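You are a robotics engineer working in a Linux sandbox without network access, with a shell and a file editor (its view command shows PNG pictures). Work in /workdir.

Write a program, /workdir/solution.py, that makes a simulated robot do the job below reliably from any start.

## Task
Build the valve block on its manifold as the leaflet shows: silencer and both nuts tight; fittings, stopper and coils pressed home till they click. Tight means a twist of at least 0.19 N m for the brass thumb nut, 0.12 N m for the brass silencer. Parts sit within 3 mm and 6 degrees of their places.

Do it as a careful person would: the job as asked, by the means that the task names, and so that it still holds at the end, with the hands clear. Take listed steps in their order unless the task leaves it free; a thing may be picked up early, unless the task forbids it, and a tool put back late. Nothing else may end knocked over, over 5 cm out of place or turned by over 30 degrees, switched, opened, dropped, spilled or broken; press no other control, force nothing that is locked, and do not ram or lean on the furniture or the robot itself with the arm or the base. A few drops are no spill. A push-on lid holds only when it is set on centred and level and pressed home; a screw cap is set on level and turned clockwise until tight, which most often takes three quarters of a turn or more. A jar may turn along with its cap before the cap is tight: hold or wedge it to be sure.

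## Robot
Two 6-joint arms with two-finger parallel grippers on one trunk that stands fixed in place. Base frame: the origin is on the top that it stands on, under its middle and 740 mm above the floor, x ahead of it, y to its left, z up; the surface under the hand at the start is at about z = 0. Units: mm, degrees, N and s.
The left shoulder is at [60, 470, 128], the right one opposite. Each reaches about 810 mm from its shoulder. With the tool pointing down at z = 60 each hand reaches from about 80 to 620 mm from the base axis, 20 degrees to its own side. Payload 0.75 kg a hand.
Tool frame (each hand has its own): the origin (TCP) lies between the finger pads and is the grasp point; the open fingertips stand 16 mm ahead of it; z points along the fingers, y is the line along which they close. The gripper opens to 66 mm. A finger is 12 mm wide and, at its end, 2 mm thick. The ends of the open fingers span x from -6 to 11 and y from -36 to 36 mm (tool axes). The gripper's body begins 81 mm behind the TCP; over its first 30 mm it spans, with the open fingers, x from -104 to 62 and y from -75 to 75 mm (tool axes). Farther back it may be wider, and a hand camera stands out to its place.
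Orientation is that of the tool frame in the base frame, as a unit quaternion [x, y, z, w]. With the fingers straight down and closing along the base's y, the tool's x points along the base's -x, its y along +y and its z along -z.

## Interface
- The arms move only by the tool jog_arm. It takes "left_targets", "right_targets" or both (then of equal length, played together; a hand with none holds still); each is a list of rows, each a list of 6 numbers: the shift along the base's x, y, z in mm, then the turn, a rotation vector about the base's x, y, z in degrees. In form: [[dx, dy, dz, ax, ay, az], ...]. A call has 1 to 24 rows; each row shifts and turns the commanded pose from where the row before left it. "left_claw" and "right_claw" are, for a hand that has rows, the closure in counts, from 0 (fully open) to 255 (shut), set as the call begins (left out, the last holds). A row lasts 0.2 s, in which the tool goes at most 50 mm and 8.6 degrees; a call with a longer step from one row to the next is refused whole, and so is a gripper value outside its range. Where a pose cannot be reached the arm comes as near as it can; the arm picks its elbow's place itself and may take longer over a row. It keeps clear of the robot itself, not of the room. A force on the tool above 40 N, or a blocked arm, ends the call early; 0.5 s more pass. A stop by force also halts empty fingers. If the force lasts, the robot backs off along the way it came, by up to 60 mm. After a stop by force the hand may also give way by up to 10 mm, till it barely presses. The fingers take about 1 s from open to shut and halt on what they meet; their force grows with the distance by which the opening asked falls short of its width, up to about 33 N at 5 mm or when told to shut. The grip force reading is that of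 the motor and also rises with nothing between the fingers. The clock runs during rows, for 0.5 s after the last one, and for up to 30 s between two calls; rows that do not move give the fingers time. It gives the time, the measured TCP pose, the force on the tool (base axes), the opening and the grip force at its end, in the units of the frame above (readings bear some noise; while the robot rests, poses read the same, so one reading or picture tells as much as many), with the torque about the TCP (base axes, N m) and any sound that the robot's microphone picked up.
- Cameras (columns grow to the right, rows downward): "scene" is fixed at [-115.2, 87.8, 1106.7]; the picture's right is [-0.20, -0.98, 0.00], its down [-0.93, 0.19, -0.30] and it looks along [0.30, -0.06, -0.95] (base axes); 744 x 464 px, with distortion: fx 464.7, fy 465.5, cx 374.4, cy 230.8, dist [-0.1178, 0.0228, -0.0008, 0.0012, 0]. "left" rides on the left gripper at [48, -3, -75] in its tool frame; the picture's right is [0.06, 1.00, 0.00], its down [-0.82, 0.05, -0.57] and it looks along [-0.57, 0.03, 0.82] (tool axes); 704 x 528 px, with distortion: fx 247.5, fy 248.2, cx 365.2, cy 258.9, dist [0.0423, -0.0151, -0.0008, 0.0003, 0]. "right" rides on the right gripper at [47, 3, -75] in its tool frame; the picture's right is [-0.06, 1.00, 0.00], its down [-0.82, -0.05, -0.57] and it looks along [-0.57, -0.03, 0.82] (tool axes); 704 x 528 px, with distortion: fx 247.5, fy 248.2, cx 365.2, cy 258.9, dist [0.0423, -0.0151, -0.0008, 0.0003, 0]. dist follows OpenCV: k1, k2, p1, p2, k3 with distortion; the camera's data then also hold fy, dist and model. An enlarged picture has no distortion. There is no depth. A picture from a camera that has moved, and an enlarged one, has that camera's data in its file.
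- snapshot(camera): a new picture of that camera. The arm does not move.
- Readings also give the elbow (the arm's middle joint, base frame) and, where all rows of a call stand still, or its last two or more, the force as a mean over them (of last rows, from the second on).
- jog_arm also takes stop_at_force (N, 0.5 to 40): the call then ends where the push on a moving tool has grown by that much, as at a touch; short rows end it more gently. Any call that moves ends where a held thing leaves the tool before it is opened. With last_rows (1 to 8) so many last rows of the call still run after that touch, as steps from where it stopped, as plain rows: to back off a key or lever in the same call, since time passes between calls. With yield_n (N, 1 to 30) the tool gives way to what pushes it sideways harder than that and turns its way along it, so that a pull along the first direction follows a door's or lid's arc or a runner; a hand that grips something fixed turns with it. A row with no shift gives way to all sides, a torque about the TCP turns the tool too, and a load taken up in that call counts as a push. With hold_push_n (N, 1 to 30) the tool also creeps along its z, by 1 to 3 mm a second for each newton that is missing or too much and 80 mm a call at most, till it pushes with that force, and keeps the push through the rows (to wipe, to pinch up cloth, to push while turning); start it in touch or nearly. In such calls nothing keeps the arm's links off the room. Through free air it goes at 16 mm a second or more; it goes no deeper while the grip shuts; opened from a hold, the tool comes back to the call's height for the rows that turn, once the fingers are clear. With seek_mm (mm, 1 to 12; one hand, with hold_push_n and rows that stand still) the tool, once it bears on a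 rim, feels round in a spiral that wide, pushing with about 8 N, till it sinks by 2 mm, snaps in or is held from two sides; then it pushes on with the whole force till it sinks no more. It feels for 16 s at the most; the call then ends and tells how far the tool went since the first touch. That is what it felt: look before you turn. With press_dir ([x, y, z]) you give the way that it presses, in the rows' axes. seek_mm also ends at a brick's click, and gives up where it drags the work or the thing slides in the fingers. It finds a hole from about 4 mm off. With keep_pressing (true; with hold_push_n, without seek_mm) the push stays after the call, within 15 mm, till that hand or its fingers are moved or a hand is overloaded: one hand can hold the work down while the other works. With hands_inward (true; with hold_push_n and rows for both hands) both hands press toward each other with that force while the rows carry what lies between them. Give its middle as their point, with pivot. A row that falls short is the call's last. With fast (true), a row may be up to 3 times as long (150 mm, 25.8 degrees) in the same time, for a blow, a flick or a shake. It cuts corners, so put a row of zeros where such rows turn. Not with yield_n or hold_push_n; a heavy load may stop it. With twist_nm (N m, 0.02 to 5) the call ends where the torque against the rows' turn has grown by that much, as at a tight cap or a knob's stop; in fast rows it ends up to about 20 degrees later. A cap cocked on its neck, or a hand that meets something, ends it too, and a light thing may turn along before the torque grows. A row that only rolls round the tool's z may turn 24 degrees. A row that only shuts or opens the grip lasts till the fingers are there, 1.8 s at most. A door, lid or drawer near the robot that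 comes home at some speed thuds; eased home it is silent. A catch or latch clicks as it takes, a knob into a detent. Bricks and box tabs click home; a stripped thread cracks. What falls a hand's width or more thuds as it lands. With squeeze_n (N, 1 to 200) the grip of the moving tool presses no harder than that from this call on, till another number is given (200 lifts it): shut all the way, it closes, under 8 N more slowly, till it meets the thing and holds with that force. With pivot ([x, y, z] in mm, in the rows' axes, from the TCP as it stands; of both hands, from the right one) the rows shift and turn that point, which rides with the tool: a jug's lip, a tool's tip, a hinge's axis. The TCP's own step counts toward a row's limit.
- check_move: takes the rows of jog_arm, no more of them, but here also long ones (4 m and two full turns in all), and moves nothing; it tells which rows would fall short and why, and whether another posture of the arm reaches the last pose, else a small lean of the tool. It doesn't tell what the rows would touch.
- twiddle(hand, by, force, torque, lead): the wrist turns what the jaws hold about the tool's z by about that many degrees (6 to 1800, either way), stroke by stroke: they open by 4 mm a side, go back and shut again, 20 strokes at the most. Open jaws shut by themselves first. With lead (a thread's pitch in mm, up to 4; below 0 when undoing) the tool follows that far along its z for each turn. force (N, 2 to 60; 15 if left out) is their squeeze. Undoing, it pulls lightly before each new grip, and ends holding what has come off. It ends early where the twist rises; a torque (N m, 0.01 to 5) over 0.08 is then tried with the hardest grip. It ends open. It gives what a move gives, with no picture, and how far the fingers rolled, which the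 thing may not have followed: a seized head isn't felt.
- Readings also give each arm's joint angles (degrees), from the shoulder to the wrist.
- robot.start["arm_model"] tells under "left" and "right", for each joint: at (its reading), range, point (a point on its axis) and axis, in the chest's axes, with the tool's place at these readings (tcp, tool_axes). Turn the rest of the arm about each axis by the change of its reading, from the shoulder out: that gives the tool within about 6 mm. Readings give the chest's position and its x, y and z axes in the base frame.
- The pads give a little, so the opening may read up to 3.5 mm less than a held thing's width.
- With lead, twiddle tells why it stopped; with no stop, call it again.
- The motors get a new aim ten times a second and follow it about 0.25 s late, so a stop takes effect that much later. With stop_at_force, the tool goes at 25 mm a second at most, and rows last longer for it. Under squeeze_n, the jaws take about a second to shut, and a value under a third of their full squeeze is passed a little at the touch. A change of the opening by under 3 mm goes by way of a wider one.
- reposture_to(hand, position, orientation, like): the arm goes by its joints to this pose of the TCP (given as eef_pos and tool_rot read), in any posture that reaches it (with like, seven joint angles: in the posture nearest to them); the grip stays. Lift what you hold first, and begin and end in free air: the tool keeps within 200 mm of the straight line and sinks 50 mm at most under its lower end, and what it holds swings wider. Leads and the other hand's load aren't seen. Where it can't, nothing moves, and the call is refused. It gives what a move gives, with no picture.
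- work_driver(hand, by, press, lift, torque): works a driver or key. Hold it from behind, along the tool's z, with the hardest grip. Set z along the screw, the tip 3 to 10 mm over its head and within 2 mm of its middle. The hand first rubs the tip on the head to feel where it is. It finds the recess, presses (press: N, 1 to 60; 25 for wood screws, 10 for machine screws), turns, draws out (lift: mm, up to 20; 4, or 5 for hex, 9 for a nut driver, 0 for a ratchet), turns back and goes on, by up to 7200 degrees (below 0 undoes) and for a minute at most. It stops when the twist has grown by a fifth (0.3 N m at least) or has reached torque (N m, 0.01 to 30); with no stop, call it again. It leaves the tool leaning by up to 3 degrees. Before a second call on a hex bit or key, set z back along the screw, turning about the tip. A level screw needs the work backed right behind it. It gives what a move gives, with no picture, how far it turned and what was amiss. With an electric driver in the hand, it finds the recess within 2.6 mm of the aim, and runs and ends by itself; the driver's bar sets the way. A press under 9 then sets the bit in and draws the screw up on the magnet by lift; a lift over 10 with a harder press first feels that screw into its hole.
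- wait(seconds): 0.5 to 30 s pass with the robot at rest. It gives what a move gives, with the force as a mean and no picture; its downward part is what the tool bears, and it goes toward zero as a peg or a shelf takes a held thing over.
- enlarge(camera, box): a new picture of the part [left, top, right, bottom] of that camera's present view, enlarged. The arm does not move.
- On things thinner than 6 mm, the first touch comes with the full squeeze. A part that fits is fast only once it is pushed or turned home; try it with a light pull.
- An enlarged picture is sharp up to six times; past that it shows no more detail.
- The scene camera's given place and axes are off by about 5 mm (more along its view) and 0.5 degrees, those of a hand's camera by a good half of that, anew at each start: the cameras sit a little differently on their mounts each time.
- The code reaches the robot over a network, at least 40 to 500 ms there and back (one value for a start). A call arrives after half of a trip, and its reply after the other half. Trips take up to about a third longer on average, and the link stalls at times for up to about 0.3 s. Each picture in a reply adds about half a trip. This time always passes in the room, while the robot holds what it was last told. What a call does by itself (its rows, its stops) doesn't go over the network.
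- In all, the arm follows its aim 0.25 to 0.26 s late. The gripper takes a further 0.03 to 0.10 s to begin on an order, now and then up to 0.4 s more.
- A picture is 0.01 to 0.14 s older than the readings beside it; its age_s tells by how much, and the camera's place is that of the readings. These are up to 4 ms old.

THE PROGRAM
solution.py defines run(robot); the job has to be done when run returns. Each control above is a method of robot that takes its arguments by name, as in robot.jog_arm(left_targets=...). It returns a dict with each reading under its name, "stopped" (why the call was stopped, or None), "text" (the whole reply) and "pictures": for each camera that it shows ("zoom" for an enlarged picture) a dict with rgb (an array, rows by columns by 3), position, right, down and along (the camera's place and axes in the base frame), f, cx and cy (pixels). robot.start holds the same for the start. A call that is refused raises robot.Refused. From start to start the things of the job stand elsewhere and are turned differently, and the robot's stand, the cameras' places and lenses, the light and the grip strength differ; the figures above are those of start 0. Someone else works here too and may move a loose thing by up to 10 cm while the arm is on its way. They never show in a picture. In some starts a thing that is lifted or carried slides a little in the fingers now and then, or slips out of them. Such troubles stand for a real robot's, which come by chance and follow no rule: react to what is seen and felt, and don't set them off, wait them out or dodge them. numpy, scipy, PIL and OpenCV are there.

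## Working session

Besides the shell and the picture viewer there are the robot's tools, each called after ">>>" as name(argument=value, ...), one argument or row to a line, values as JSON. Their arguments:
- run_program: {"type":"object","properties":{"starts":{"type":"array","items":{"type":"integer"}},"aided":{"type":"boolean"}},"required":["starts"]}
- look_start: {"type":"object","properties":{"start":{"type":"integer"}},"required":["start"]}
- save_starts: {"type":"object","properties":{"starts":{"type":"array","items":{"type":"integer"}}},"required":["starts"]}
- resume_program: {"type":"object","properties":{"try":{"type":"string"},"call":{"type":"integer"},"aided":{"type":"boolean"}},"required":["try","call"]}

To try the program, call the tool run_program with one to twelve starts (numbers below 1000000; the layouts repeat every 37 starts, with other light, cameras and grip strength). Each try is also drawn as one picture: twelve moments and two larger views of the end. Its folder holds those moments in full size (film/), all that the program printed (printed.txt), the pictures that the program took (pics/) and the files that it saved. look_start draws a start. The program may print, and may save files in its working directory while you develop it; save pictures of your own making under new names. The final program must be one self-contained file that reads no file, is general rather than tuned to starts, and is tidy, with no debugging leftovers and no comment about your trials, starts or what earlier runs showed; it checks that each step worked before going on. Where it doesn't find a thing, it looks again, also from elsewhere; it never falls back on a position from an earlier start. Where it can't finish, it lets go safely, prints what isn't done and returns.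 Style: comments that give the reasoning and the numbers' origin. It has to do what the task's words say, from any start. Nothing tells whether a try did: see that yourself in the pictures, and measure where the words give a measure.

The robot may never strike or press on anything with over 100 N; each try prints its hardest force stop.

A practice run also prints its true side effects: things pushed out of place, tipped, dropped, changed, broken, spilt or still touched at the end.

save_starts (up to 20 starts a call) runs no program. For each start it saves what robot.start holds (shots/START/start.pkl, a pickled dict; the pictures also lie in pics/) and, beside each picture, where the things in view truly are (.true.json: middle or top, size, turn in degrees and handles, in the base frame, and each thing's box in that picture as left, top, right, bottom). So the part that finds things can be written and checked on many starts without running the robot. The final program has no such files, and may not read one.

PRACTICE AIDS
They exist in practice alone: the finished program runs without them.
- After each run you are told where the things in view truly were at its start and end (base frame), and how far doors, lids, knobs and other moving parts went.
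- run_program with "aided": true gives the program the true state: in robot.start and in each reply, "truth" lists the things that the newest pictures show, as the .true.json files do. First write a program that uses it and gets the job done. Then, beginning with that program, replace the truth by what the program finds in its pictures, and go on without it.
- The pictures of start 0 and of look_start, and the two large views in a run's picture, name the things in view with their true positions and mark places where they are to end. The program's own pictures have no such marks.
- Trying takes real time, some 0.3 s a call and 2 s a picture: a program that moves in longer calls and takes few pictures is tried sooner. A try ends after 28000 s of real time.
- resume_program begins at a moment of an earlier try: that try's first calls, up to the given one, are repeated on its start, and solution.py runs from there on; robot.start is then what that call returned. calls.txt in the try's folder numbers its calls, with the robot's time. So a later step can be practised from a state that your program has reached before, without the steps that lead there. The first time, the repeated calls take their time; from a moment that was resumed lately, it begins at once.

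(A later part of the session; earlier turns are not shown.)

```bash
cd /workdir; cat src/f_find.py
```

```text
# ----------------------------------------------------------------------------------------------
# Finding the loose parts by their colours and shapes
# ----------------------------------------------------------------------------------------------

# Hue and its tolerance, in degrees, once the table's grey is divided out.
HUES = {"red": (0, 15), "orange": (25, 14), "bronze": (33, 15), "brass": (43, 16), "yellow": (52, 14),
        "green": (131, 40), "blue": (221, 28)}
WARM = ("orange", "bronze", "brass", "yellow")  # these overlap, so a blob of one may be any of them
# The flat tops of strap and rack are black, but with a sheen they are only a little darker than the table.
GREYS = ("black", "dark", "white")
FAMILIES = (WARM, ("red",), ("green",), ("blue",), ("black",), ("dark",), ("white",))
TABLE = Box((-75, 700), (-650, 610), (0, 30))  # the part of the table that the arms can reach


def ramp(x, zero, one):
    return np.clip((x - zero) / (one - zero), 0, 1)


def disc(diameter):
    return cv2.getStructuringElement(cv2.MORPH_ELLIPSE, (int(diameter) | 1,) * 2)


def stacked(view, shape, T):
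    """(colour, outline in pixels) of a shape's solids, the farthest first."""
    height, layers = carry(inv(T), view.T[:3, 3])[2], []
    for solid in sorted(shape.solids, key=lambda s: -abs(s.middle[2] - height)):
        outline = view.silhouette(solid, T)
        if outline is not None and solid.colour == "white":  # only its lit top is brighter than the table
            corners = carry(T, solid.corners)
            top = view.project(corners[np.argsort(corners[:, 2])[4:]]).astype(np.float32)
            layers += [(None, outline), ("white", cv2.convexHull(top)[:, 0])]
        elif outline is not None:
            layers.append((solid.colour, outline))
    return layers


def fill(canvas, polygon, value):
    cv2.fillPoly(canvas, [np.rint(polygon * 16).astype(np.int32)], value, cv2.LINE_8, 4)


class Blob:
    """A patch of one family of colours; cut tells that it may go on behind a finger or the picture's edge."""

    def __init__(self, family, outline, cut):
        self.family, self.cut = family, cut
        self.middle = (outline.min(0) + outline.max(0)) / 2
        self.size = np.linalg.norm(outline - self.middle, axis=1).max()


class Tints:
    """How much each pixel of a view looks like each of the parts' colours, from 0 to 1.

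    clear marks the pixels that may show the table or what is on it: not the fingers, the leaflet or
    the mast. robot marks those that may show the robot's other parts, which have no colour.
    """

    def __init__(self, view, screens, robot, things, grey=None):
        self.view = view
        self.clear = view.cover([(TABLE, np.eye(4))]) & ~view.cover(view.blockers, 1.0) & ~view.cover(screens, 1.0)
        self.robot = view.cover(robot, 3.0)
        self.scale = view.focal[0] / max(view.T[2, 3], 60)  # about so many pixels to the millimetre
        bare = self.clear & ~self.robot & ~view.cover(bodies_of(things), 4.0)
        shade = view.smooth / self.ground(bare, grey)
        hue, saturation, value = cv2.split(cv2.cvtColor(shade, cv2.COLOR_RGB2HSV))
        glare = ramp(view.smooth[..., 0], 232, 250)  # where red is clipped, warm colours pale and drift toward green
        vivid = ramp(saturation + 0.08 * glare, 0.18, 0.32) * ramp(value * saturation, 0.08, 0.16)
        self.plain = (ramp(saturation, 0.16, 0.1) * ramp(value, 0.6, 0.8) * ramp(value, 1.2, 1.08)).astype(np.float32)
        self.maps = {"black": ramp(value, 0.8, 0.55) * (1 - vivid), "dark": ramp(value, 0.94, 0.78) * (1 - vivid),
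                     "white": ramp(shade.min(-1), 1.05, 1.17)}
        self.maps = {colour: image * ~self.robot for colour, image in self.maps.items()}
        for colour, (middle, width) in HUES.items():
            off = wrap(hue - middle)
            off = np.where((off > 0) & (colour in WARM), off * (1 - 0.6 * glare), off)
            self.maps[colour] = vivid * np.exp(-np.square(np.square(off / width)))
        self.maps = {colour: (image * self.clear).astype(np.float32) for colour, image in self.maps.items()}

    def ground(self, bare, grey):
        """The table's colour under every pixel: a smooth mean of the pixels that are near it."""
        small = cv2.resize(self.view.smooth, None, fx=0.125, fy=0.125, interpolation=cv2.INTER_AREA) + 1
        bare = cv2.resize(bare.astype(np.float32), small.shape[1::-1], interpolation=cv2.INTER_AREA) > 0.9
        enough = bare.mean() > 0.05 or grey is None and bare.any()
        ground = self.grey = np.median(small[bare], 0) if enough else np.median(small, (0, 1)) if grey is None else grey
        blur = float(np.clip(6 * self.scale, 3, 20))
        for near in (0.25, 0.18, 0.13, 0.1):
            weight = (bare * np.exp(-(abs(np.log(small / ground)).max(-1) / near) ** 2)).astype(np.float32)[..., None]
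            ground = ((cv2.GaussianBlur(small * weight, (0, 0), blur) + 0.01 * self.grey)
                      / (cv2.GaussianBlur(weight, (0, 0), blur)[..., None] + 0.01))
        return cv2.resize(ground.astype(np.float32), tuple(self.view.size))

    def confirms(self, thing, others):
        """The share of a thing that should show, and of that the shares in its colour and in the table's."""
        layers = stacked(self.view, thing.shape, thing.T)
        if not layers or not any(self.view.inside(outline).any() for _, outline in layers):
            return 0.0, 0.0, 0.0
        canvas = np.zeros(self.clear.shape, np.uint8)
        for k, (_, outline) in enumerate(layers):
            fill(canvas, outline, k + 1)
        whole = cv2.contourArea(cv2.convexHull(np.vstack([outline for _, outline in layers]).astype(np.float32)))
        near = [other for other in others if norm(other.middle() - thing.middle()) < other.shape.radius + 70 and other is not thing]
        canvas[~self.clear | self.robot | self.view.cover(bodies_of([t for t in near if t.middle()[2] > thing.T[2, 3] - 3]))] = 0
        seen = [cv2.dilate(self.maps[colour], disc(4 * self.scale))[canvas == k + 1]
                for k, (colour, _) in enumerate(layers) if colour]
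        seen = np.concatenate(seen)
        if not len(seen):
            return 0.0, 0.0, 0.0
        return np.count_nonzero(canvas) / max(whole, 1), seen.mean(), self.plain[canvas > 0].mean()

    def foreign(self, shape, T, blockers):
        """The share of a shape's visible bulk that shows a colour which it does not have."""
        points = carry(T, shape.middle + 0.8 * (shape.skin - shape.middle))
        points = points[~self.view.hidden(points, self.view.blockers + blockers, 1.0)]
        others = [colour for family in FAMILIES[:4] if not set(family) & set(shape.colours) for colour in family]
        return self.view.lookup(np.max([self.maps[colour] for colour in others], 0), points).sum() / max(len(points), 1)

    def unexplained(self, things):
        """The maps without what the known things account for."""
        # Anything has shadows and highlights; but the manifold's top is lit, so a black part on it shows.
        parts = self.view.cover(bodies_of([thing for thing in things if thing.shape is not MANIFOLD]), 3.0)
        manifold = [thing for thing in things if thing.shape is MANIFOLD]
        free = ~parts & ~self.view.cover(bodies_of(manifold), 4.0)
        top = self.view.cover([(MANIFOLD_TOP, thing.T) for thing in manifold]) & ~parts
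        maps = {"white": self.maps["white"] * free, "black": self.maps["black"] * (free | top),
                "dark": self.maps["dark"] * free + self.maps["black"] * top}
        for family in FAMILIES[:4]:
            free = ~self.view.cover(bodies_of([thing for thing in things if set(thing.shape.colours) & set(family)]), 2.5)
            maps.update({colour: self.maps[colour] * free for colour in family})
        return maps

    def blobs(self, things):
        """The patches of colour that no known thing explains."""
        maps, found = self.unexplained(things), []
        rim = cv2.erode(self.clear.astype(np.uint8), disc(5), borderValue=0) == 0
        for family in FAMILIES:
            # Holes in the manifold and shadows' cores are black too, but narrower than any black part.
            least = {"black": 14, "dark": 12, "white": 10}.get(family[0], 5)
            mask = (np.max([maps[colour] for colour in family], 0) > 0.6).astype(np.uint8)
            mask = cv2.morphologyEx(mask, cv2.MORPH_OPEN, disc(least * self.scale * 0.9))
            for outline in cv2.findContours(mask, cv2.RETR_EXTERNAL, cv2.CHAIN_APPROX_NONE)[0]:
                if len(outline) > 8:
                    found.append(Blob(family, self.view.on_level(outline[::3, 0], 15.0), rim[outline[:, 0, 1], outline[:, 0, 0]].any()))
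        return found

    def match(self, maps, shape, T, reach):
        """Slide a shape by up to reach (mm) to where its colours fit best: (likeness, pose).

        Likeness is the share of its coloured faces that have their colour, less the share of a
        narrow band round it that has the colour too.
        """
        view, middle = self.view, carry(T, shape.middle)
        cell = max(0.7, shape.radius / 45)
        zoom, at = 1 / (cell * view.scale_at(middle)), view.project(middle)
        layers = [(colour, (outline - at) * zoom) for colour, outline in stacked(view, shape, T)]
        if not layers:
            return -1.0, T
        half = np.minimum(np.ceil(np.max([abs(outline).max(0) for _, outline in layers], 0) + 4 / cell + 2), 300).astype(int)
        canvas = np.zeros(2 * half[::-1] + 1, np.uint8)
        for colour, outline in layers:
            fill(canvas, outline + half, 2 + shape.colours.index(colour) if colour else 1)
        band = (cv2.dilate(canvas, disc(8 / cell)) > 0) & (cv2.dilate((canvas > 1).astype(np.uint8), disc(3)) == 0)
        masks = [canvas == 2 + k for k in range(len(shape.colours))]
        areas = np.array([mask.sum() for mask in masks]) + 1e-3
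        shares, slide = np.sqrt(areas) / np.sqrt(areas).sum(), int(reach / cell)
        warp, likeness = np.c_[np.eye(2) * zoom, half + slide - at * zoom], 0
        for colour, mask, area, share in zip(shape.colours, masks, areas, shares):
            window = cv2.warpAffine(maps[colour], warp, tuple(2 * (half + slide) + 1))
            spill = 0.5 if colour in ("black", "dark") else 1.0  # its own shadow lies round a black part
            pattern = share * (mask / area - spill * band / (band.sum() + 1))
            if area < 1:  # a colour that this pose hides must not be there
                pattern = (canvas > 0) * -cell ** 2 / 100
            likeness = likeness + cv2.matchTemplate(window, pattern.astype(np.float32), cv2.TM_CCORR)
        row, column = np.unravel_index(likeness.argmax(), likeness.shape)
        there = view.on_level(at + (vec(column, row) - slide) / zoom, middle[2])[0]
        return float(likeness.max()), shifted(T, there - middle)


def seam_step(view, T):
    """How much the brightness changes across the seam of a block at T, on the side that faces the camera most."""
    eye = carry(inv(T), view.T[:3, 3])
    corner = np.sign(eye) * (27.8, 10.8, 0)
    side = np.linspace(corner, corner * ((1, -1, 0) if abs(eye[0]) > abs(eye[1]) else (-1, 1, 0)), 25)[3:-3]
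    greys = view.lookup(view.smooth.mean(-1), carry(T, side[:, None] + np.outer(np.linspace(7.5, 12.5, 11), EZ)))
    return np.ptp(np.median(greys, 0))


def fit_loose(view, kind, T, blockers, play=2.5):
    """Fit a part that rests at about T. A round one that lies may have tipped on to its thin end."""
    lying = kind.round and abs(T[2, 2]) < 0.9
    length = play * max(1, kind.shape.radius / 40) if abs(T[2, 1]) < 0.5 else play  # a bar's ends are less sure
    spin = 0.01 if kind.round and not lying else min(4.0, 120 * play / 2.5 / kind.shape.radius)
    along = rot(EZ * heading(T[:3, 2])) if lying else rot(EZ * (heading(T[:3, 1]) - 90))
    pivot = inv(T) @ pose(carry(T, kind.shape.middle), along)
    spread = (play, length, 1.5, 0.3, 4 if lying else 0.3, spin)
    fit = Fit(view, kind.shape, T, spread, blockers, pivot)
    if kind not in (BLOCK, COIL):
        return fit
    # Turned over, these have the same outline. The coil's red dot tells; of the block, the holes in its base or else its seam.
    over = pose(kind.shape.middle, rot(EX * 180)) @ pose(-kind.shape.middle)
    fits = [fit, Fit(view, kind.shape, fit.T @ over, spread, blockers, over @ pivot)]
    slants = [angle_between(view.T[:3, 3] - fit.T[:3, 3], -fit.T[:3, 2]) for fit in fits]
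    if kind is COIL:
        red = view.smooth[..., 0] > 1.4 * view.smooth[..., 1:].max(-1) + 5
        dots = [view.lookup(red, carry(fit.T, COIL.shape.solids[1].surface(0.8))).mean() for fit in fits]
        return fits[np.argmax(dots if max(dots) > 0.1 else slants)]
    if min(slants) > 55:
        return max(fits, key=lambda fit: seam_step(view, fit.T))
    showing = np.argmin(slants)
    face, *holes = view.lookup(view.smooth.mean(-1), carry(fits[showing].T, np.outer((0, -20, 20), EX)))
    return fits[showing if max(holes) < 0.8 * face else 1 - showing]


class Study:
    """The search, in several views at once, for a part that may lie anyhow within REACH of a centre.

    Random poses are bred to fit its colour; the edges then decide between the best of them.
    """

    REACH = 100

    def __init__(self, kind, centre, all_tints, known):
        self.kind, self.bodies, self.random = kind, bodies_of(known), np.random.default_rng(0)
        self.views, self.maps, fresh = [tints.view for tints in all_tints], [], []
        for tints in all_tints:  # where the part could be hidden, the lack of its colour counts for less
            hidden = tints.view.cover([body for body in self.bodies if body[0] is not MANIFOLD.solids[0]]) | ~tints.clear
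            self.maps.append(np.max([tints.maps[colour] for colour in kind.shape.colours] + [0.3 * hidden], 0))
            fresh.append(np.max([tints.unexplained(known)[colour] for colour in kind.shape.colours], 0))
        self.corner, self.heights = centre[:2] - 250, np.zeros((500, 500), np.float32)  # of the known things, by the millimetre
        for corners in sorted((carry(T, solid.corners) for solid, T in self.bodies), key=lambda corners: corners[:, 2].max()):
            fill(self.heights, cv2.convexHull((corners[:, :2] - self.corner).astype(np.float32))[:, 0], corners[:, 2].max())
        self.heights = cv2.erode(self.heights, disc(3))
        bulk = Shape([solid for solid in kind.shape.solids if solid.colour], spacing=2.0)
        self.middle, self.half = bulk.middle, np.ptp(bulk.corners, axis=0) / 2
        self.levers = np.sqrt(self.half @ self.half - self.half ** 2)  # mm to the radian about each of its axes
        self.coloured = (self.random.choice(bulk.skin, 70) - bulk.middle) * (1 - 0.7 / self.half)
        self.whole = (self.random.choice(kind.shape.skin, 70) - bulk.middle) * np.resize((1, 0.6), (70, 1))
        # Spots that all views allow. The lines of sight to those whose colour nothing known explains should meet the part.
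< truncated lines 238-307 >
... in TABLE.ends[:2]], [15.0])
        self.spots = np.stack(grid, -1).reshape(-1, 3)
        self.doubt = np.ones(len(self.spots))  # how much each spot still wants looking at
        self.greys = {}
        self.fallen = {}  # the kinds of which one has fallen, and where it did
        self.puzzles = []  # (score, kinds, place) of the blobs that nothing was found to fit

    def loose(self, kind=None):
        return [t for t in self.cell.things if isinstance(t, Part) and not t.seat and kind in (None, t.kind)]

    def missing(self, kind):
        return self.stock[kind] - sum(isinstance(t, Part) and t.kind is kind for t in self.cell.things)

    def standing(self):
        """The manifold and the parts that are not in a hand."""
        held = [arm.held for arm in self.cell.arms]
        return [t for t in self.cell.things if t is self.cell.manifold or isinstance(t, Part) and t not in held]

    def tints(self, arm, view):
        view.blockers = view.blockers + arm.load(arm.true_pose())
        fixed = [thing for thing in self.cell.things if not isinstance(thing, Part) and thing is not self.cell.manifold]
        robot = bodies_of([thing for thing in fixed if thing.shape in (ARM_BASE, MAST_FOOT)])
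        screens = bodies_of([thing for thing in fixed if thing.shape not in (ARM_BASE, MAST_FOOT)])
        tints = Tints(view, screens, robot + arm.bodies()[:1] + self.cell.other(arm).bodies(), self.standing(), self.greys.get(arm))
        self.greys[arm] = tints.grey
        return tints

    def suspect(self, point, radius, weight):
        self.doubt += weight * (np.linalg.norm((self.spots - point)[:, :2], axis=1) < radius)

    def forget(self, part):
        """A part is not where it was. Whoever moved it, it will not have gone much over 10 cm."""
        self.cell.things.remove(part)
        self.suspect(part.middle(), 130, 2.0)

    def lose(self, part):
        self.fallen[part.kind] = part.middle()
        self.forget(part)

    def observe(self, arm):
        """Take a wide picture, drop the parts that it belies and add those that it newly shows."""
        view = self.cell.look(arm)
        tints = self.tints(arm, view)
        self.doubt[self.shown(view, self.cell.things)] *= 0.1
        for part in [part for part in self.loose() if part is not arm.held]:
            shown, agreement, bare = tints.confirms(part, self.standing())
            if shown > 0.55 and agreement < 0.55 and bare > 0.3 and view.scale_at(part.middle()) > 0.45:
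                self.forget(part)
        tried, blobs = [], tints.blobs(self.standing())
        while blobs and len(tried) < 24:
            tried.append(min(blobs, key=lambda blob: norm(blob.middle - view.T[:3, 3])))
            if self.examine(arm, tints, tried[-1]):
                blobs = tints.blobs(self.standing())
            blobs = [blob for blob in blobs if not any(blob.family == t.family and norm(blob.middle - t.middle) < 10 for t in tried)]
        return tints

    def examine(self, arm, tints, blob):
        """Enlarge a blob and add the part that it is; if that fails, it is worth another look."""
        # Parts of one colour may touch and make one blob; but any piece of a black bar would pass for a coil.
        least = 0.6 * blob.size if blob.family[0] in GREYS else 0.3 * min(blob.size, 40)
        most = 2 * blob.size if blob.cut else 4 * blob.size + 5 * (blob.family == ("red",))
        kinds = [kind for kind in self.stock if set(kind.shape.colours) & set(blob.family)
                 and least < kind.shape.radius < most and (self.missing(kind) > 0 or self.loose(kind) and kind not in (STRAP, RACK))]
        eye, part = tints.view.T[:3, 3], None
        if kinds and norm((eye - blob.middle)[:2]) < 1.4 * eye[2]:
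            if tints.view.scale_at(blob.middle) < 1.5:
                radius = max(55, 1.3 * blob.size, 2.3 * max(kind.shape.radius for kind in kinds) - blob.size)
                tints = self.tints(arm, self.cell.look(arm, around(blob.middle, radius)))
            part, hope = self.identify(tints, kinds, blob)
            if not part:
                self.suspect(blob.middle, min(blob.size, 90) + 20, hope ** 4)
                self.puzzles.append((hope, kinds, blob.middle))
        if part:
            self.cell.things.append(part)
        return part

    def supports(self, kind, rest, middle):
        """Heights on which a part near middle may rest: the table, the manifold, the rack or its holes."""
        heights = [0.0]
        for thing in [self.cell.manifold] + self.loose(RACK):
            top, here = thing.shape.solids[0], carry(inv(thing.T), middle)
            if kind is not RACK and (abs(here - top.middle) < top.high - top.middle + 12)[:2].all():
                heights.append(thing.T[2, 3] + top.high[2])
                if kind in (SILENCER, FITTING, STOPPER) and rest is kind.rests[0]:
                    heights.append(heights[-1] - kind.shape.solids[0].z[1])
        return heights

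    def oddness(self, kind, T):
        """How much more proof a pose needs: parts stand upright on the table, unless they are slim or have fallen."""
        likely = kind in self.fallen or kind in (SILENCER, FITTING, STOPPER) and tilt_of(T) < 135
        return (0.0 if tilt_of(T) < 20 else 0.04 if likely else 0.14) + 0.03 * (kind.shape.bottom(T) > 4)

    def solids_near(self, point, above):
        """The solids near a point that reach over a height, and so may hide what lies there."""
        near = bodies_of([thing for thing in self.standing() if norm(thing.middle() - point) < thing.shape.radius + 80])
        return [(solid, T) for solid, T in near if carry(T, solid.corners)[:, 2].max() > above]

    def identify(self, tints, kinds, blob):
        """The part of these kinds, however it lies, that explains a blob best, or None; and its score."""
        view, known, middle, size = tints.view, self.standing(), blob.middle, blob.size
        maps, pixel, trials = tints.unexplained(known), view.project(middle), []
        for kind in kinds:
            reach = min(max(size, kind.shape.radius - 0.6 * size) + 6, kind.shape.radius + size)
            step = 15 if kind.shape.radius < 50 else 4
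            for rest in kind.rests:
                upright = abs(rest[2, 2]) > 0.9
                yaws = [0] if kind.round and upright else range(0, 180 if upright and 180 in kind.turns else 360, step)
                for height in self.supports(kind, rest, middle):
                    spot = view.on_level(pixel, height + carry(rest, kind.shape.middle)[2])[0]
                    found = [tints.match(maps, kind.shape, pose((*spot[:2], height), rot(EZ * yaw)) @ rest, reach) for yaw in yaws]
                    found.sort(key=lambda match: -match[0])
                    turned = [match for match in found if angle_between(match[1][:3, 0] + match[1][:3, 2], found[0][1][:3, 0] + found[0][1][:3, 2]) > 70]
                    trials += [(likeness - self.oddness(kind, T), kind, T) for likeness, T in found[:1] + turned[:1]]
        trials.sort(key=lambda trial: -trial[0])
        best = (0.0, None)
        for likeness, kind, T in trials[:6]:
            if likeness < max(0.4, trials[0][0] - 0.25):
                break
            fit = fit_loose(view, kind, T, self.solids_near(middle, kind.shape.bottom(T) + 17))
            likeness, odd = tints.match(maps, kind.shape, fit.T, 0)[0], self.oddness(kind, fit.T)
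            whole = view.lookup(tints.clear, carry(fit.T, kind.shape.skin)).mean()
            if kind in (STRAP, RACK):  # a shadow is paler than a bar, and a dark edge of the furniture has no ends
                beyond = carry(fit.T, kind.shape.middle + np.outer((-1, 1), EY) * (kind.shape.radius + 9))
                whole *= likeness > 0.75 and (view.lookup(tints.clear, beyond) & (view.lookup(maps["black"], beyond) < 0.7)).all()
            score = likeness + fit.support - odd
            self.cell.note("  try", kind.name, likeness, fit.support, whole, blob.cut, fit.T)
            if score > best[0]:
                sure = likeness > 0.5 + 2 * odd and fit.support > 0.45 + odd and whole > 0.9 and not (blob.cut and odd and whole < 0.99)
                best = (score, Part(kind, fit.T, score) if sure else None)
        self.cell.note("blob", blob.family[0], blob.middle.round(), blob.size, best[1] and best[1].name)
        return best[1], best[0]

    def pinpoint(self, arm, part):
        """From close by, measure where a loose part is. If it does not fit its place, find it anew."""
        self.observe(arm)
        if part not in self.cell.things:
            raise Changed("the %s is gone from its place" % part.name)
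        view = self.cell.look(arm, around(part.middle(), part.shape.radius + 22))
        self.cell.things.remove(part)
        fit = fit_loose(view, part.kind, part.T, self.solids_near(part.middle(), part.shape.bottom(part.T) + 17))
        part.T, tints = fit.T, self.tints(arm, view)
        likeness = tints.match(tints.unexplained(self.standing()), part.shape, fit.T, 0)[0]
        self.cell.note("pinpoint", part.name, fit.support, likeness, fit.T, fit.change if fit.count else None)
        if fit.support < 0.5 or (fit.support < 0.75 or likeness < 0.6) and not part.askew():
            found, score = self.identify(tints, [part.kind], Blob(part.shape.colours, around(part.middle(), 10), False))
            if found and score > likeness + fit.support + 0.05:
                part.T = found.T
            elif likeness + fit.support < 1.0:
                self.suspect(part.middle(), 130, 2.0)
                raise Changed("no %s is to be made out at its place" % part.name)
        self.cell.things.append(part)

    def shown(self, view, things):
        """Which spots a view shows well, with room for a whole part round each."""
        eye = view.T[:3, 3]
        away = np.linalg.norm((self.spots - eye)[:, :2], axis=1)
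        shown = (away < 1.1 * eye[2]) & (carry(inv(view.T), self.spots)[:, 2] > 60)
        tall = bodies_of([thing for thing in things if not isinstance(thing, Part) and thing.shape is not MANIFOLD])
        for offset in ((25, 0, 0), (-25, 0, 0), (0, 25, 0), (0, -25, 0)):
            points = self.spots[shown] + offset
            shown[shown] = view.inside(view.project(points)) & ~view.hidden(points, view.blockers, 1.0)
        shown[shown] = ~view.hidden(self.spots[shown] + EZ * 15, tall, 0.0)
        return shown

    def search(self, kinds, tries=24):
        """Look from one place after another until all the parts of these kinds are known."""
        cell, options = self.cell, []
        if all(self.missing(kind) <= 0 for kind in kinds):
            return True
        for arm in cell.arms:
            for x, y, roll in itertools.product(range(20, 621, 100), range(-60, 561, 120), (-60, 0, 60)):
                goal = cell.viewpoint(arm, vec(x, y * arm.side, 0), 330, roll, -5)
                if goal is not None:
                    options.append([arm, goal, self.shown(cell.lens(arm, goal, OPEN), cell.things), 1.0])
        for _ in range(tries):
            def worth(option):  # doubt cleared, for the time that it takes (about 25 joint degrees a second)
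                arm, goal, shown, fresh = option
                return fresh * self.doubt[shown].sum() / (5 + abs(goal - arm.q).max() / 25 + 5 * cell.in_the_way(arm))

            option = max(options, key=worth)
            option[3] *= 0.05
            option[0].set_claw(OPEN)
            cell.travel(*option[:2])
            self.observe(option[0])
            if all(self.missing(kind) <= 0 for kind in kinds):
                return True
        return False

    def study(self, kind, point, guess=None):
        """Look at a place from four sides, and add the part of this kind that lies there. A guess at its pose stands unless it is beaten."""
        cell, M, centre, seen = self.cell, self.cell.manifold.T, vec(*point[:2], 30), []
        arm = min(cell.arms, key=lambda arm: norm(arm.chain.shoulder - centre))
        arm.set_claw(OPEN)
        for lean, side in ((-10, 0), (10, 30), (35, 0), (10, -30)):
            goal = cell.viewpoint(arm, centre, 250, -heading(centre - arm.chain.shoulder), lean, side)
            if goal is not None:
                cell.travel(arm, goal)
                view = cell.look(arm, around(centre, Study.REACH + kind.shape.radius / 4))
                # The manifold, where it shows, brings the views into line with each other.
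                parts = bodies_of([thing for thing in self.standing() if thing is not cell.manifold])
                fit = Fit(view, MANIFOLD_MARKS, M, (1.5, 1.5, 1.5, 0.3, 0.3, 0.3), parts, inv(M) @ pose(centre))
                if fit.support > 0.5 and fit.count > 60:
                    view.T = M @ inv(fit.T) @ view.T
                seen.append(self.tints(arm, view))
        if len(seen) > 1:
            study = Study(kind, centre, seen, self.standing())
            score, fit = study.best()
            bar = 1.25 if guess is None else study.judge(guess, 0.7)[0] + 0.08  # a perfect fit scores 2
            self.cell.note("study", kind.name, len(seen), score, bar, fit.support, fit.count, fit.T)
            guess = fit.T if score > bar else guess
        if guess is not None:
            cell.things.append(Part(kind, guess, np.inf))

    def hunt(self, kind):
        """Search the table for a missing part, and between times study the likeliest places: where it fell, a puzzling blob, the work."""
        studied, self.puzzles = [], []
        for tries, puzzles in ((4, 0), (8, 9), (12, 9), (0, 0), (0, 0)):
            if self.search([kind], tries):
                return
            places = [self.fallen[kind]] if kind in self.fallen else []
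            places += [place for score, kinds, place in sorted(self.puzzles, key=lambda p: -p[0]) if score > 0.8 and kind in kinds][:puzzles]
            places += [carry(self.cell.manifold.T, (-15, y, 0)) for y in (65, -65)]
            for place in [place for place in places if all(norm((place - other)[:2]) > 60 for other in studied)][:1]:
                self.study(kind, place)
                studied.append(place)

    def find(self, kind):
        """The loose parts of a kind. One that has fallen is sought out first, for it may lie on the work."""
        known = self.loose(kind)
        if known and kind not in self.fallen:
            self.search([kind], 6)
        else:
            self.hunt(kind)
        for part in self.loose(kind) if kind in self.fallen else []:  # one that fits poorly or touches something may lean on that
            touches = cKDTree(np.vstack(self.cell.room(part).clouds)).query(carry(part.T, part.shape.skin))[0].min() < 5
            if part not in known and part.proof < (np.inf if touches else 1.45):
                self.cell.things.remove(part)
                self.study(kind, part.middle(), part.T)
        if not self.loose(kind):
            raise Missing("no %s was found" % kind.name)
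        return self.loose(kind)
```

```bash
cd /workdir; cat src/g_plan.py
```

```text
# ----------------------------------------------------------------------------------------------
# Choosing a hand and a grasp. Costs are in points; ten of them are about 25 degrees of lean.
# ----------------------------------------------------------------------------------------------

HOVER = 45.0  # the hand stops and looks this far over a grasp: the tallest part then passes under it
ROUNDABOUT = 200.0  # the cost of a move after which the seat is still more than one move away


class Grasp:
    """The tool's pose G in a part's frame, and the part's width between the fingers."""

    def __init__(self, G, width, cost=0.0):
        self.G, self.width, self.cost = G, width, cost
        self.lean = angle_between(G[:3, 2], -EZ)


@functools.cache
def grasps_of(kind):
    """The grasps of a kind. Those that lean past 55 degrees serve only for a part that has tumbled."""
    found, leans = [], sorted({*range(-55, 60, 5), *range(-170, 181, 10)})
    for closing, width, spots, lowest in kind.grips:
        for spot, lean, flip in itertools.product(spots, leans, (0,) if len(kind.turns) > 1 else (0, 180)):
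            R = rot(EZ * closing) @ rot(EY * lean) @ rot(EZ * flip) @ DOWN
            # The tips go up to 7 mm past the spot; their corners, 6 mm aside, stay above lowest.
            room = (spot[2] - lowest - 6 * abs(np.sin(lean * RAD))) / max(np.cos(lean * RAD), 0.3)
            deepest = float(np.clip(room, 1.0, 7.0)) if abs(lean) < 58 else 6.0
            for past in sorted({deepest, min(deepest, 3.0)}):
                cost = 0.12 * norm(spot[:2]) + 0.6 * (deepest - past) + 3 * (width > 50)
                found.append(Grasp(pose(spot - R[:, 2] * (TIP - past), R), width, cost))
    return found


@functools.cache
def spare_grasps(kind):
    """For a part that has fallen awkwardly: all grasps along its own axes, with the tips 4 mm past a spot in a grid."""
    shape, found = kind.shape, []
    half = np.minimum(np.ptp(shape.corners, axis=0) / 2 - 3, 27)
    for frame in (np.eye(3), rot(EZ * 90), rot(EX * 90)):  # its y is the closing axis
        closing, lines = frame[:, 1], [np.linspace(-size, size, 1 + 2 * round(size / 9)) if size > 5 else [0] for size in abs(frame.T @ half)]
        spots = shape.middle + np.array(list(itertools.product(lines[0], [0], lines[2]))) @ frame.T
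        enter, leave = np.stack([solid.crossing(spots - 150 * closing, spots + 150 * closing) for solid in shape.solids], -1) * 300 - 150
        for spot, low, high in zip(spots, np.where(enter < leave, enter, 999).min(1), np.where(enter < leave, leave, -999).max(1)):
            for lean, flip in itertools.product(range(0, 360, 10), (0, 180)) if 6 < high - low < OPEN - 6 else ():
                R = frame @ rot(EY * lean) @ rot(EZ * flip)
                G = pose(spot + closing * (low + high) / 2 - R[:, 2] * (TIP - 4), R)
                skin = carry(inv(G), shape.skin)
                depth = TIP - skin[abs(skin[:, 0]) < 7, 2].min()
                # The pads must meet the part where it is widest, and near their tips.
                if depth < 22 and all(solid.distance(carry(inv(T), shape.skin)).min() > 0 for solid, T in fingers_at(G, high - low + 0.8)):
                    found.append(Grasp(G, high - low, 0.3 * norm(spot - shape.middle) + 20 * (high - low < 9)))
    return found


def stances(kind, T):
    """The poses that are the same as T, for a part that looks alike when turned."""
    return T @ kind.spins


class Hold:
    """One way for an arm to have a grasp on a part at the pose T. At the given opening, the hand clears all else by gap."""

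    def __init__(self, arm, grasp, T, opening, cost=0.0, gap=7.0):
        self.arm, self.grasp, self.T, self.opening, self.cost, self.gap = arm, grasp, T, opening, cost, gap
        self.tool = T @ grasp.G


class Holds:
    """All ways to have a part at a pose, by arm and grasp. The hand must also reach a place higher by rise.

    bound is what each costs at least, from the joints alone. The room round the hand takes longer
    to work out, so that is left until best is asked.
    """

    def __init__(self, planner, kind, T, room, rise=HOVER, slacks=(8, 5, 3), least=1.5, grasps=None, arms=None):
        self.cell, self.room, self.rise, self.slacks, self.least, self.known = planner.cell, room, rise, slacks, least, {}
        self.grasps, self.arms = grasps or grasps_of(kind), arms or planner.cell.arms
        self.poses = stances(kind, T)
        tools = self.poses[None] @ np.array([grasp.G for grasp in self.grasps])[:, None]
        lean = np.arccos(np.clip(-tools[..., 2, 2], -1, 1)) / RAD
        slant, widths = abs(tools[..., 2, 1]), vec(*[grasp.width for grasp in self.grasps])[:, None]
        tips = tools[..., 2, 3] + TIP * tools[..., 2, 2] - 6 * abs(tools[..., 2, 0]) - slant * widths / 2
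        fit = (lean < 58) & ((tips > kind.shape.bottom(T) + 0.4) | (len(self.grasps) == 1))  # a grasp that is had is possible
        # The fingers close about level, or as nearly so as a tilted part allows; and the hand stays off the table.
        fit &= slant < np.clip(np.where(fit, slant, 1).min(1, keepdims=True) + 0.05, 0.13, 0.67)
        fit[fit] = (tools[fit, 2, :3] @ HAND_CORNERS.T).min(1) + tools[fit, 2, 3] > 1.5
        tools, lean, slant = tools[fit], lean[fit], slant[fit]
        self.costs = np.full((len(self.arms), *fit.shape), np.inf)
        for costs, arm in zip(self.costs, self.arms):
            low = arm.joints_for(tools)
            margin = np.minimum(arm.margin(low), arm.margin(arm.joints_for(pose(EZ * rise) @ tools)))
            # With the camera on the high side it looks straight down and hardly sees what is below a part.
            cost = lean * np.where(tools[:, 2, 0] > 0, 0.3, 0.15) + (lean / 25) ** 2 + 30 * slant ** 2
            cost += 25 / np.maximum(margin, 1) + abs(low[:, 5]) / 90
            for failed in planner.failed[arm]:
                cost += 10 * (np.linalg.norm((tools - failed) * (2, 2, 2, 0.03), axis=(1, 2)) < 1.4)  # 25 degrees or 45 mm
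            costs[fit] = np.where(margin > 3, cost, np.inf)
        self.costs += vec(*[grasp.cost / 2 for grasp in self.grasps])[:, None]
        self.bound = self.costs.min(-1)

    def best(self, index):
        """The cheapest hold for a flat index into bound, or None."""
        if index not in self.known:
            row, column = divmod(index, len(self.grasps))
            arm, grasp, costs = self.arms[row], self.grasps[column], self.costs[row, column]
            best, limit = None, np.inf
            for stance in np.argsort(costs):
                if costs[stance] >= limit:
                    break
                tool = self.poses[stance] @ grasp.G
                tight, opening, gap = self.tightness(tool, grasp.width)
                cost = costs[stance] + tight
                if cost < limit:
                    cost += self.crowding(arm, tool)
                if cost < limit:
                    best, limit = Hold(arm, grasp, self.poses[stance], opening, cost, gap), cost
            self.known[index], self.bound[row, column] = best, limit
        return self.known[index]

    def tightness(self, tool, width):
        """The cost of a lack of room, the opening that makes the best of it, and the gap then. slacks are the choices for each finger."""
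        best = (np.inf, None, None)
        for k, slack in enumerate(self.slacks):
            opening = min(width + 2 * slack, OPEN)
            gap = self.room.clearance(tool, opening, cap=7.0, floor=-20.0)
            if gap > self.least:
                best = min(best, ((7 - gap) ** 2 / 2.5 + 1.5 * k, opening, gap))
            if not -5 < gap < 5.1:  # a smaller opening cannot do better
                break
        return best

    def crowding(self, arm, tool):
        """The cost of being near the robot's body, where the controller has the last word.

        The aim runs up to 4 mm ahead of the hand, and the part may turn out to lie a little nearer.
        """
        cell, toward = self.cell, self.cell.toward_body(arm, tool)
        if not toward.any():
            return 0.0
        cost = np.inf
        for spare, price in ((2, 15.0), (7, 0.0)):
            low, high = (arm.joints_for(shifted(tool, (toward - 0.6 * EZ) * spare + EZ * rise)) for rise in (0, self.rise))
            if np.isnan([low, high]).any():
                break
            first, last = (cell.backed(arm, q, 80) for q in (arm.q, high))
            if not arm.allows([cell.raised(arm, first, 80, 100), cell.raised(arm, last, 80, 100), last, high, low], 3):
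                break
            cost = price
        return cost


def best_pair(first, second, limit=np.inf):
    """The arm and grasp that suit two places best: (cost, hold, hold), or (inf, None, None)."""
    bound, best = (first.bound + second.bound).ravel(), (np.inf, None, None)
    for index in np.argsort(bound):
        if bound[index] >= min(limit, best[0]):
            break
        there = second.best(index)
        here = there and first.best(index)
        if here and here.cost + there.cost < min(limit, best[0]):
            best = (here.cost + there.cost, here, there)
    return best


class Move:
    """Take a part by one hold and let it go by another: in its seat, or else on the table."""

    def __init__(self, cost, part=None, take=None, leave=None, home=False):
        self.cost, self.part, self.take, self.leave, self.home = cost, part, take, leave, home


class Planner:
    def __init__(self, cell):
        self.cell = cell
        self.failed = {arm: [] for arm in cell.arms}  # tool poses that came to nothing: others are tried first
        self.taken = []  # the points of spots where something unseen was felt

    def at_rest(self, part, **choice):
        return Holds(self, part.kind, part.T, self.cell.room(part, part.T), **choice)

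    def at_seat(self, seat, part, **choice):
        """Holds at a seat. A leaning hand feels its way in less well, so lean costs more here."""
        S = self.cell.manifold.T @ seat.T
        holds = Holds(self, seat.kind, S, self.cell.room(part, S), seat.entry + 25, (3,), **choice)
        holds.costs += vec(*[0.4 * grasp.lean + (grasp.lean / 10) ** 2 for grasp in holds.grasps])[:, None]
        holds.bound = holds.costs.min(-1)
        return holds

    def spots(self, part, room, rests):
        """(cost, pose) of free places for a part on the table, in the middle where both arms reach."""
        kind, points, found = part.kind, np.vstack(room.clouds + self.taken), []
        things = cKDTree(points[points[:, 2] < 150, :2])
        outline = kind.shape.skin[::max(1, len(kind.shape.skin) // 80)]
        for rest in rests:
            upright = abs(rest[2, 2]) > 0.9
            yaws = [0] if kind.round and upright else range(0, 180 if upright else 360, 30)
            for x, y, yaw in itertools.product(range(110, 481, 30), range(-240, 241, 30), yaws):
                T = pose((x, y, 0), rot(EZ * yaw)) @ rest
                gap = things.query(carry(T, outline)[:, :2])[0].min()
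                if gap > 18 and np.hypot(x, y) > 175 and np.hypot(x - 60, abs(y) - 470) > 250:
                    found.append((max(0, 45 - gap) ** 2 / 100 + norm(T[:3, 3] - self.cell.manifold.middle()) / 100, T))
        return [found[k] for k in np.random.default_rng(0).permutation(len(found))[:900]]

    def plan(self, parts, seat):
        """The best next move toward filling a seat with one of these parts."""
        ways, best = [], Move(np.inf)
        for part in parts:
            ways.append((part, self.at_rest(part), self.at_seat(seat, part)))
            cost, take, leave = best_pair(*ways[-1][1:], best.cost)
            best = Move(cost, part, take, leave, True) if take else best
        # Setting a part down to take it anew costs time, and a slim one may topple.
        detour = 22 if seat.kind in (SILENCER, FITTING, STOPPER) else 16
        for part, start, end in sorted(ways, key=lambda way: way[1].bound.min()):
            if start.bound.min() + end.bound.min() + detour + 4 < best.cost:
                best = self.by_table(part, start, end, detour, best)
        for part, _, end in ways:
            if best.cost > ROUNDABOUT:
                best = self.by_table(part, self.at_rest(part, grasps=spare_grasps(part.kind)), end, detour + 20, best)
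        best = best if best.part else self.make_way(parts)
        for part, _, end in ways:  # as a last resort the fingers may brush past what a part lies against
            if not best.part:
                best = self.by_table(part, self.at_rest(part, grasps=spare_grasps(part.kind), slacks=(3, 1.8), least=0.0), end, 0, best)
        if not best.part:
            raise Trouble("no hand can get at the %s" % seat.kind.name)
        return best

    def by_table(self, part, start, end, detour, best):
        """The best move to a spot from which the seat is easier, if it beats the move best.

        Where no spot leads to the seat, as for a part on its head, any will do that stands it more
        upright, or at least gives a hand room to lean the way that would right it.
        """
        kind, room, options = part.kind, self.cell.room(part), []
        leans = vec(*[grasp.lean for grasp in end.grasps])
        for cost, T in self.spots(part, room, kind.rests + kind.tipped if tilt_of(part.T) > 30 else kind.rests[:1]):
            onward = Holds(self, kind, T, room)
            there = onward if start.grasps is end.grasps else Holds(self, kind, T, room, grasps=start.grasps)
            righting = onward.bound[:, leans < tilt_of(T) - 35].min(initial=60) if tilt_of(T) > 60 else 0
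            options.append((detour + cost, there, onward, ROUNDABOUT + tilt_of(T) + righting))

        def bound(option):
            cost, there, onward, roundabout = option
            return cost + (start.bound + there.bound).min() + min((onward.bound + end.bound).min(), roundabout)

        for count in range(len(options)):
            if count % 10 == 0:  # the bounds rise as holds turn out to be blocked
                options.sort(key=bound, reverse=True)
                if bound(options[-1]) >= best.cost or count > 150 and best.part:
                    break
            cost, there, onward, roundabout = options.pop()
            first, take, leave = best_pair(start, there, best.cost - cost)
            if take:
                cost += first + min(best_pair(onward, end, best.cost - cost - first)[0], roundabout)
                best = Move(cost, part, take, leave) if cost < best.cost else best
        return best

    def make_way(self, parts):
        """No hand gets at any of these parts: a move that takes a neighbour away."""
        def distance(point):
            return min(norm(point - part.middle()) for part in parts)

        def frees(gone):
            rest = [thing for thing in self.cell.things if thing not in gone + parts]
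            ways = [Holds(self, part.kind, part.T, Room(rest, part.shape.bottom(part.T) + 2)) for part in parts]
            return any(best_pair(holds, holds, 150)[1] for holds in ways)

        others = [thing for thing in self.cell.things if isinstance(thing, Part) and thing.kind.grips and not thing.seat
                  and thing not in parts and distance(thing.middle()) < thing.shape.radius + 110]
        if others and frees(others):
            for other in sorted(others, key=lambda thing: distance(thing.middle()) - thing.shape.radius - 200 * frees([thing])):
                room, start = self.cell.room(other), self.at_rest(other)
                for _, T in sorted(self.spots(other, room, other.kind.rests[:2]), key=lambda spot: spot[0] + tilt_of(spot[1])):
                    if distance(T[:3, 3]) > other.shape.radius + 120:
                        cost, take, leave = best_pair(start, Holds(self, other.kind, T, room), 60)
                        if take:
                            return Move(cost, other, take, leave)
        return Move(np.inf)

    def as_held(self, arm):
        """Narrows a choice of holds to the grasp that an arm has."""
        return {"arms": [arm], "grasps": [Grasp(inv(arm.hold), arm.width)]}

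    def spot_for(self, arm, near):
        """A hold by which to set down what an arm has, however it has it, not far from a point."""
        part, room, options = arm.held, self.cell.room(arm.held), []
        for cost, T in self.spots(part, room, part.kind.rests + part.kind.tipped):
            holds = Holds(self, part.kind, T, room, **self.as_held(arm))
            options.append((cost + holds.bound.min() + tilt_of(T) / 3 + norm(T[:3, 3] - near) / 30, holds))
        for _, holds in sorted(options, key=lambda option: option[0]):
            if holds.best(0):
                return holds.best(0)
        raise Trouble("there is no place to set down the %s" % part.name)
```

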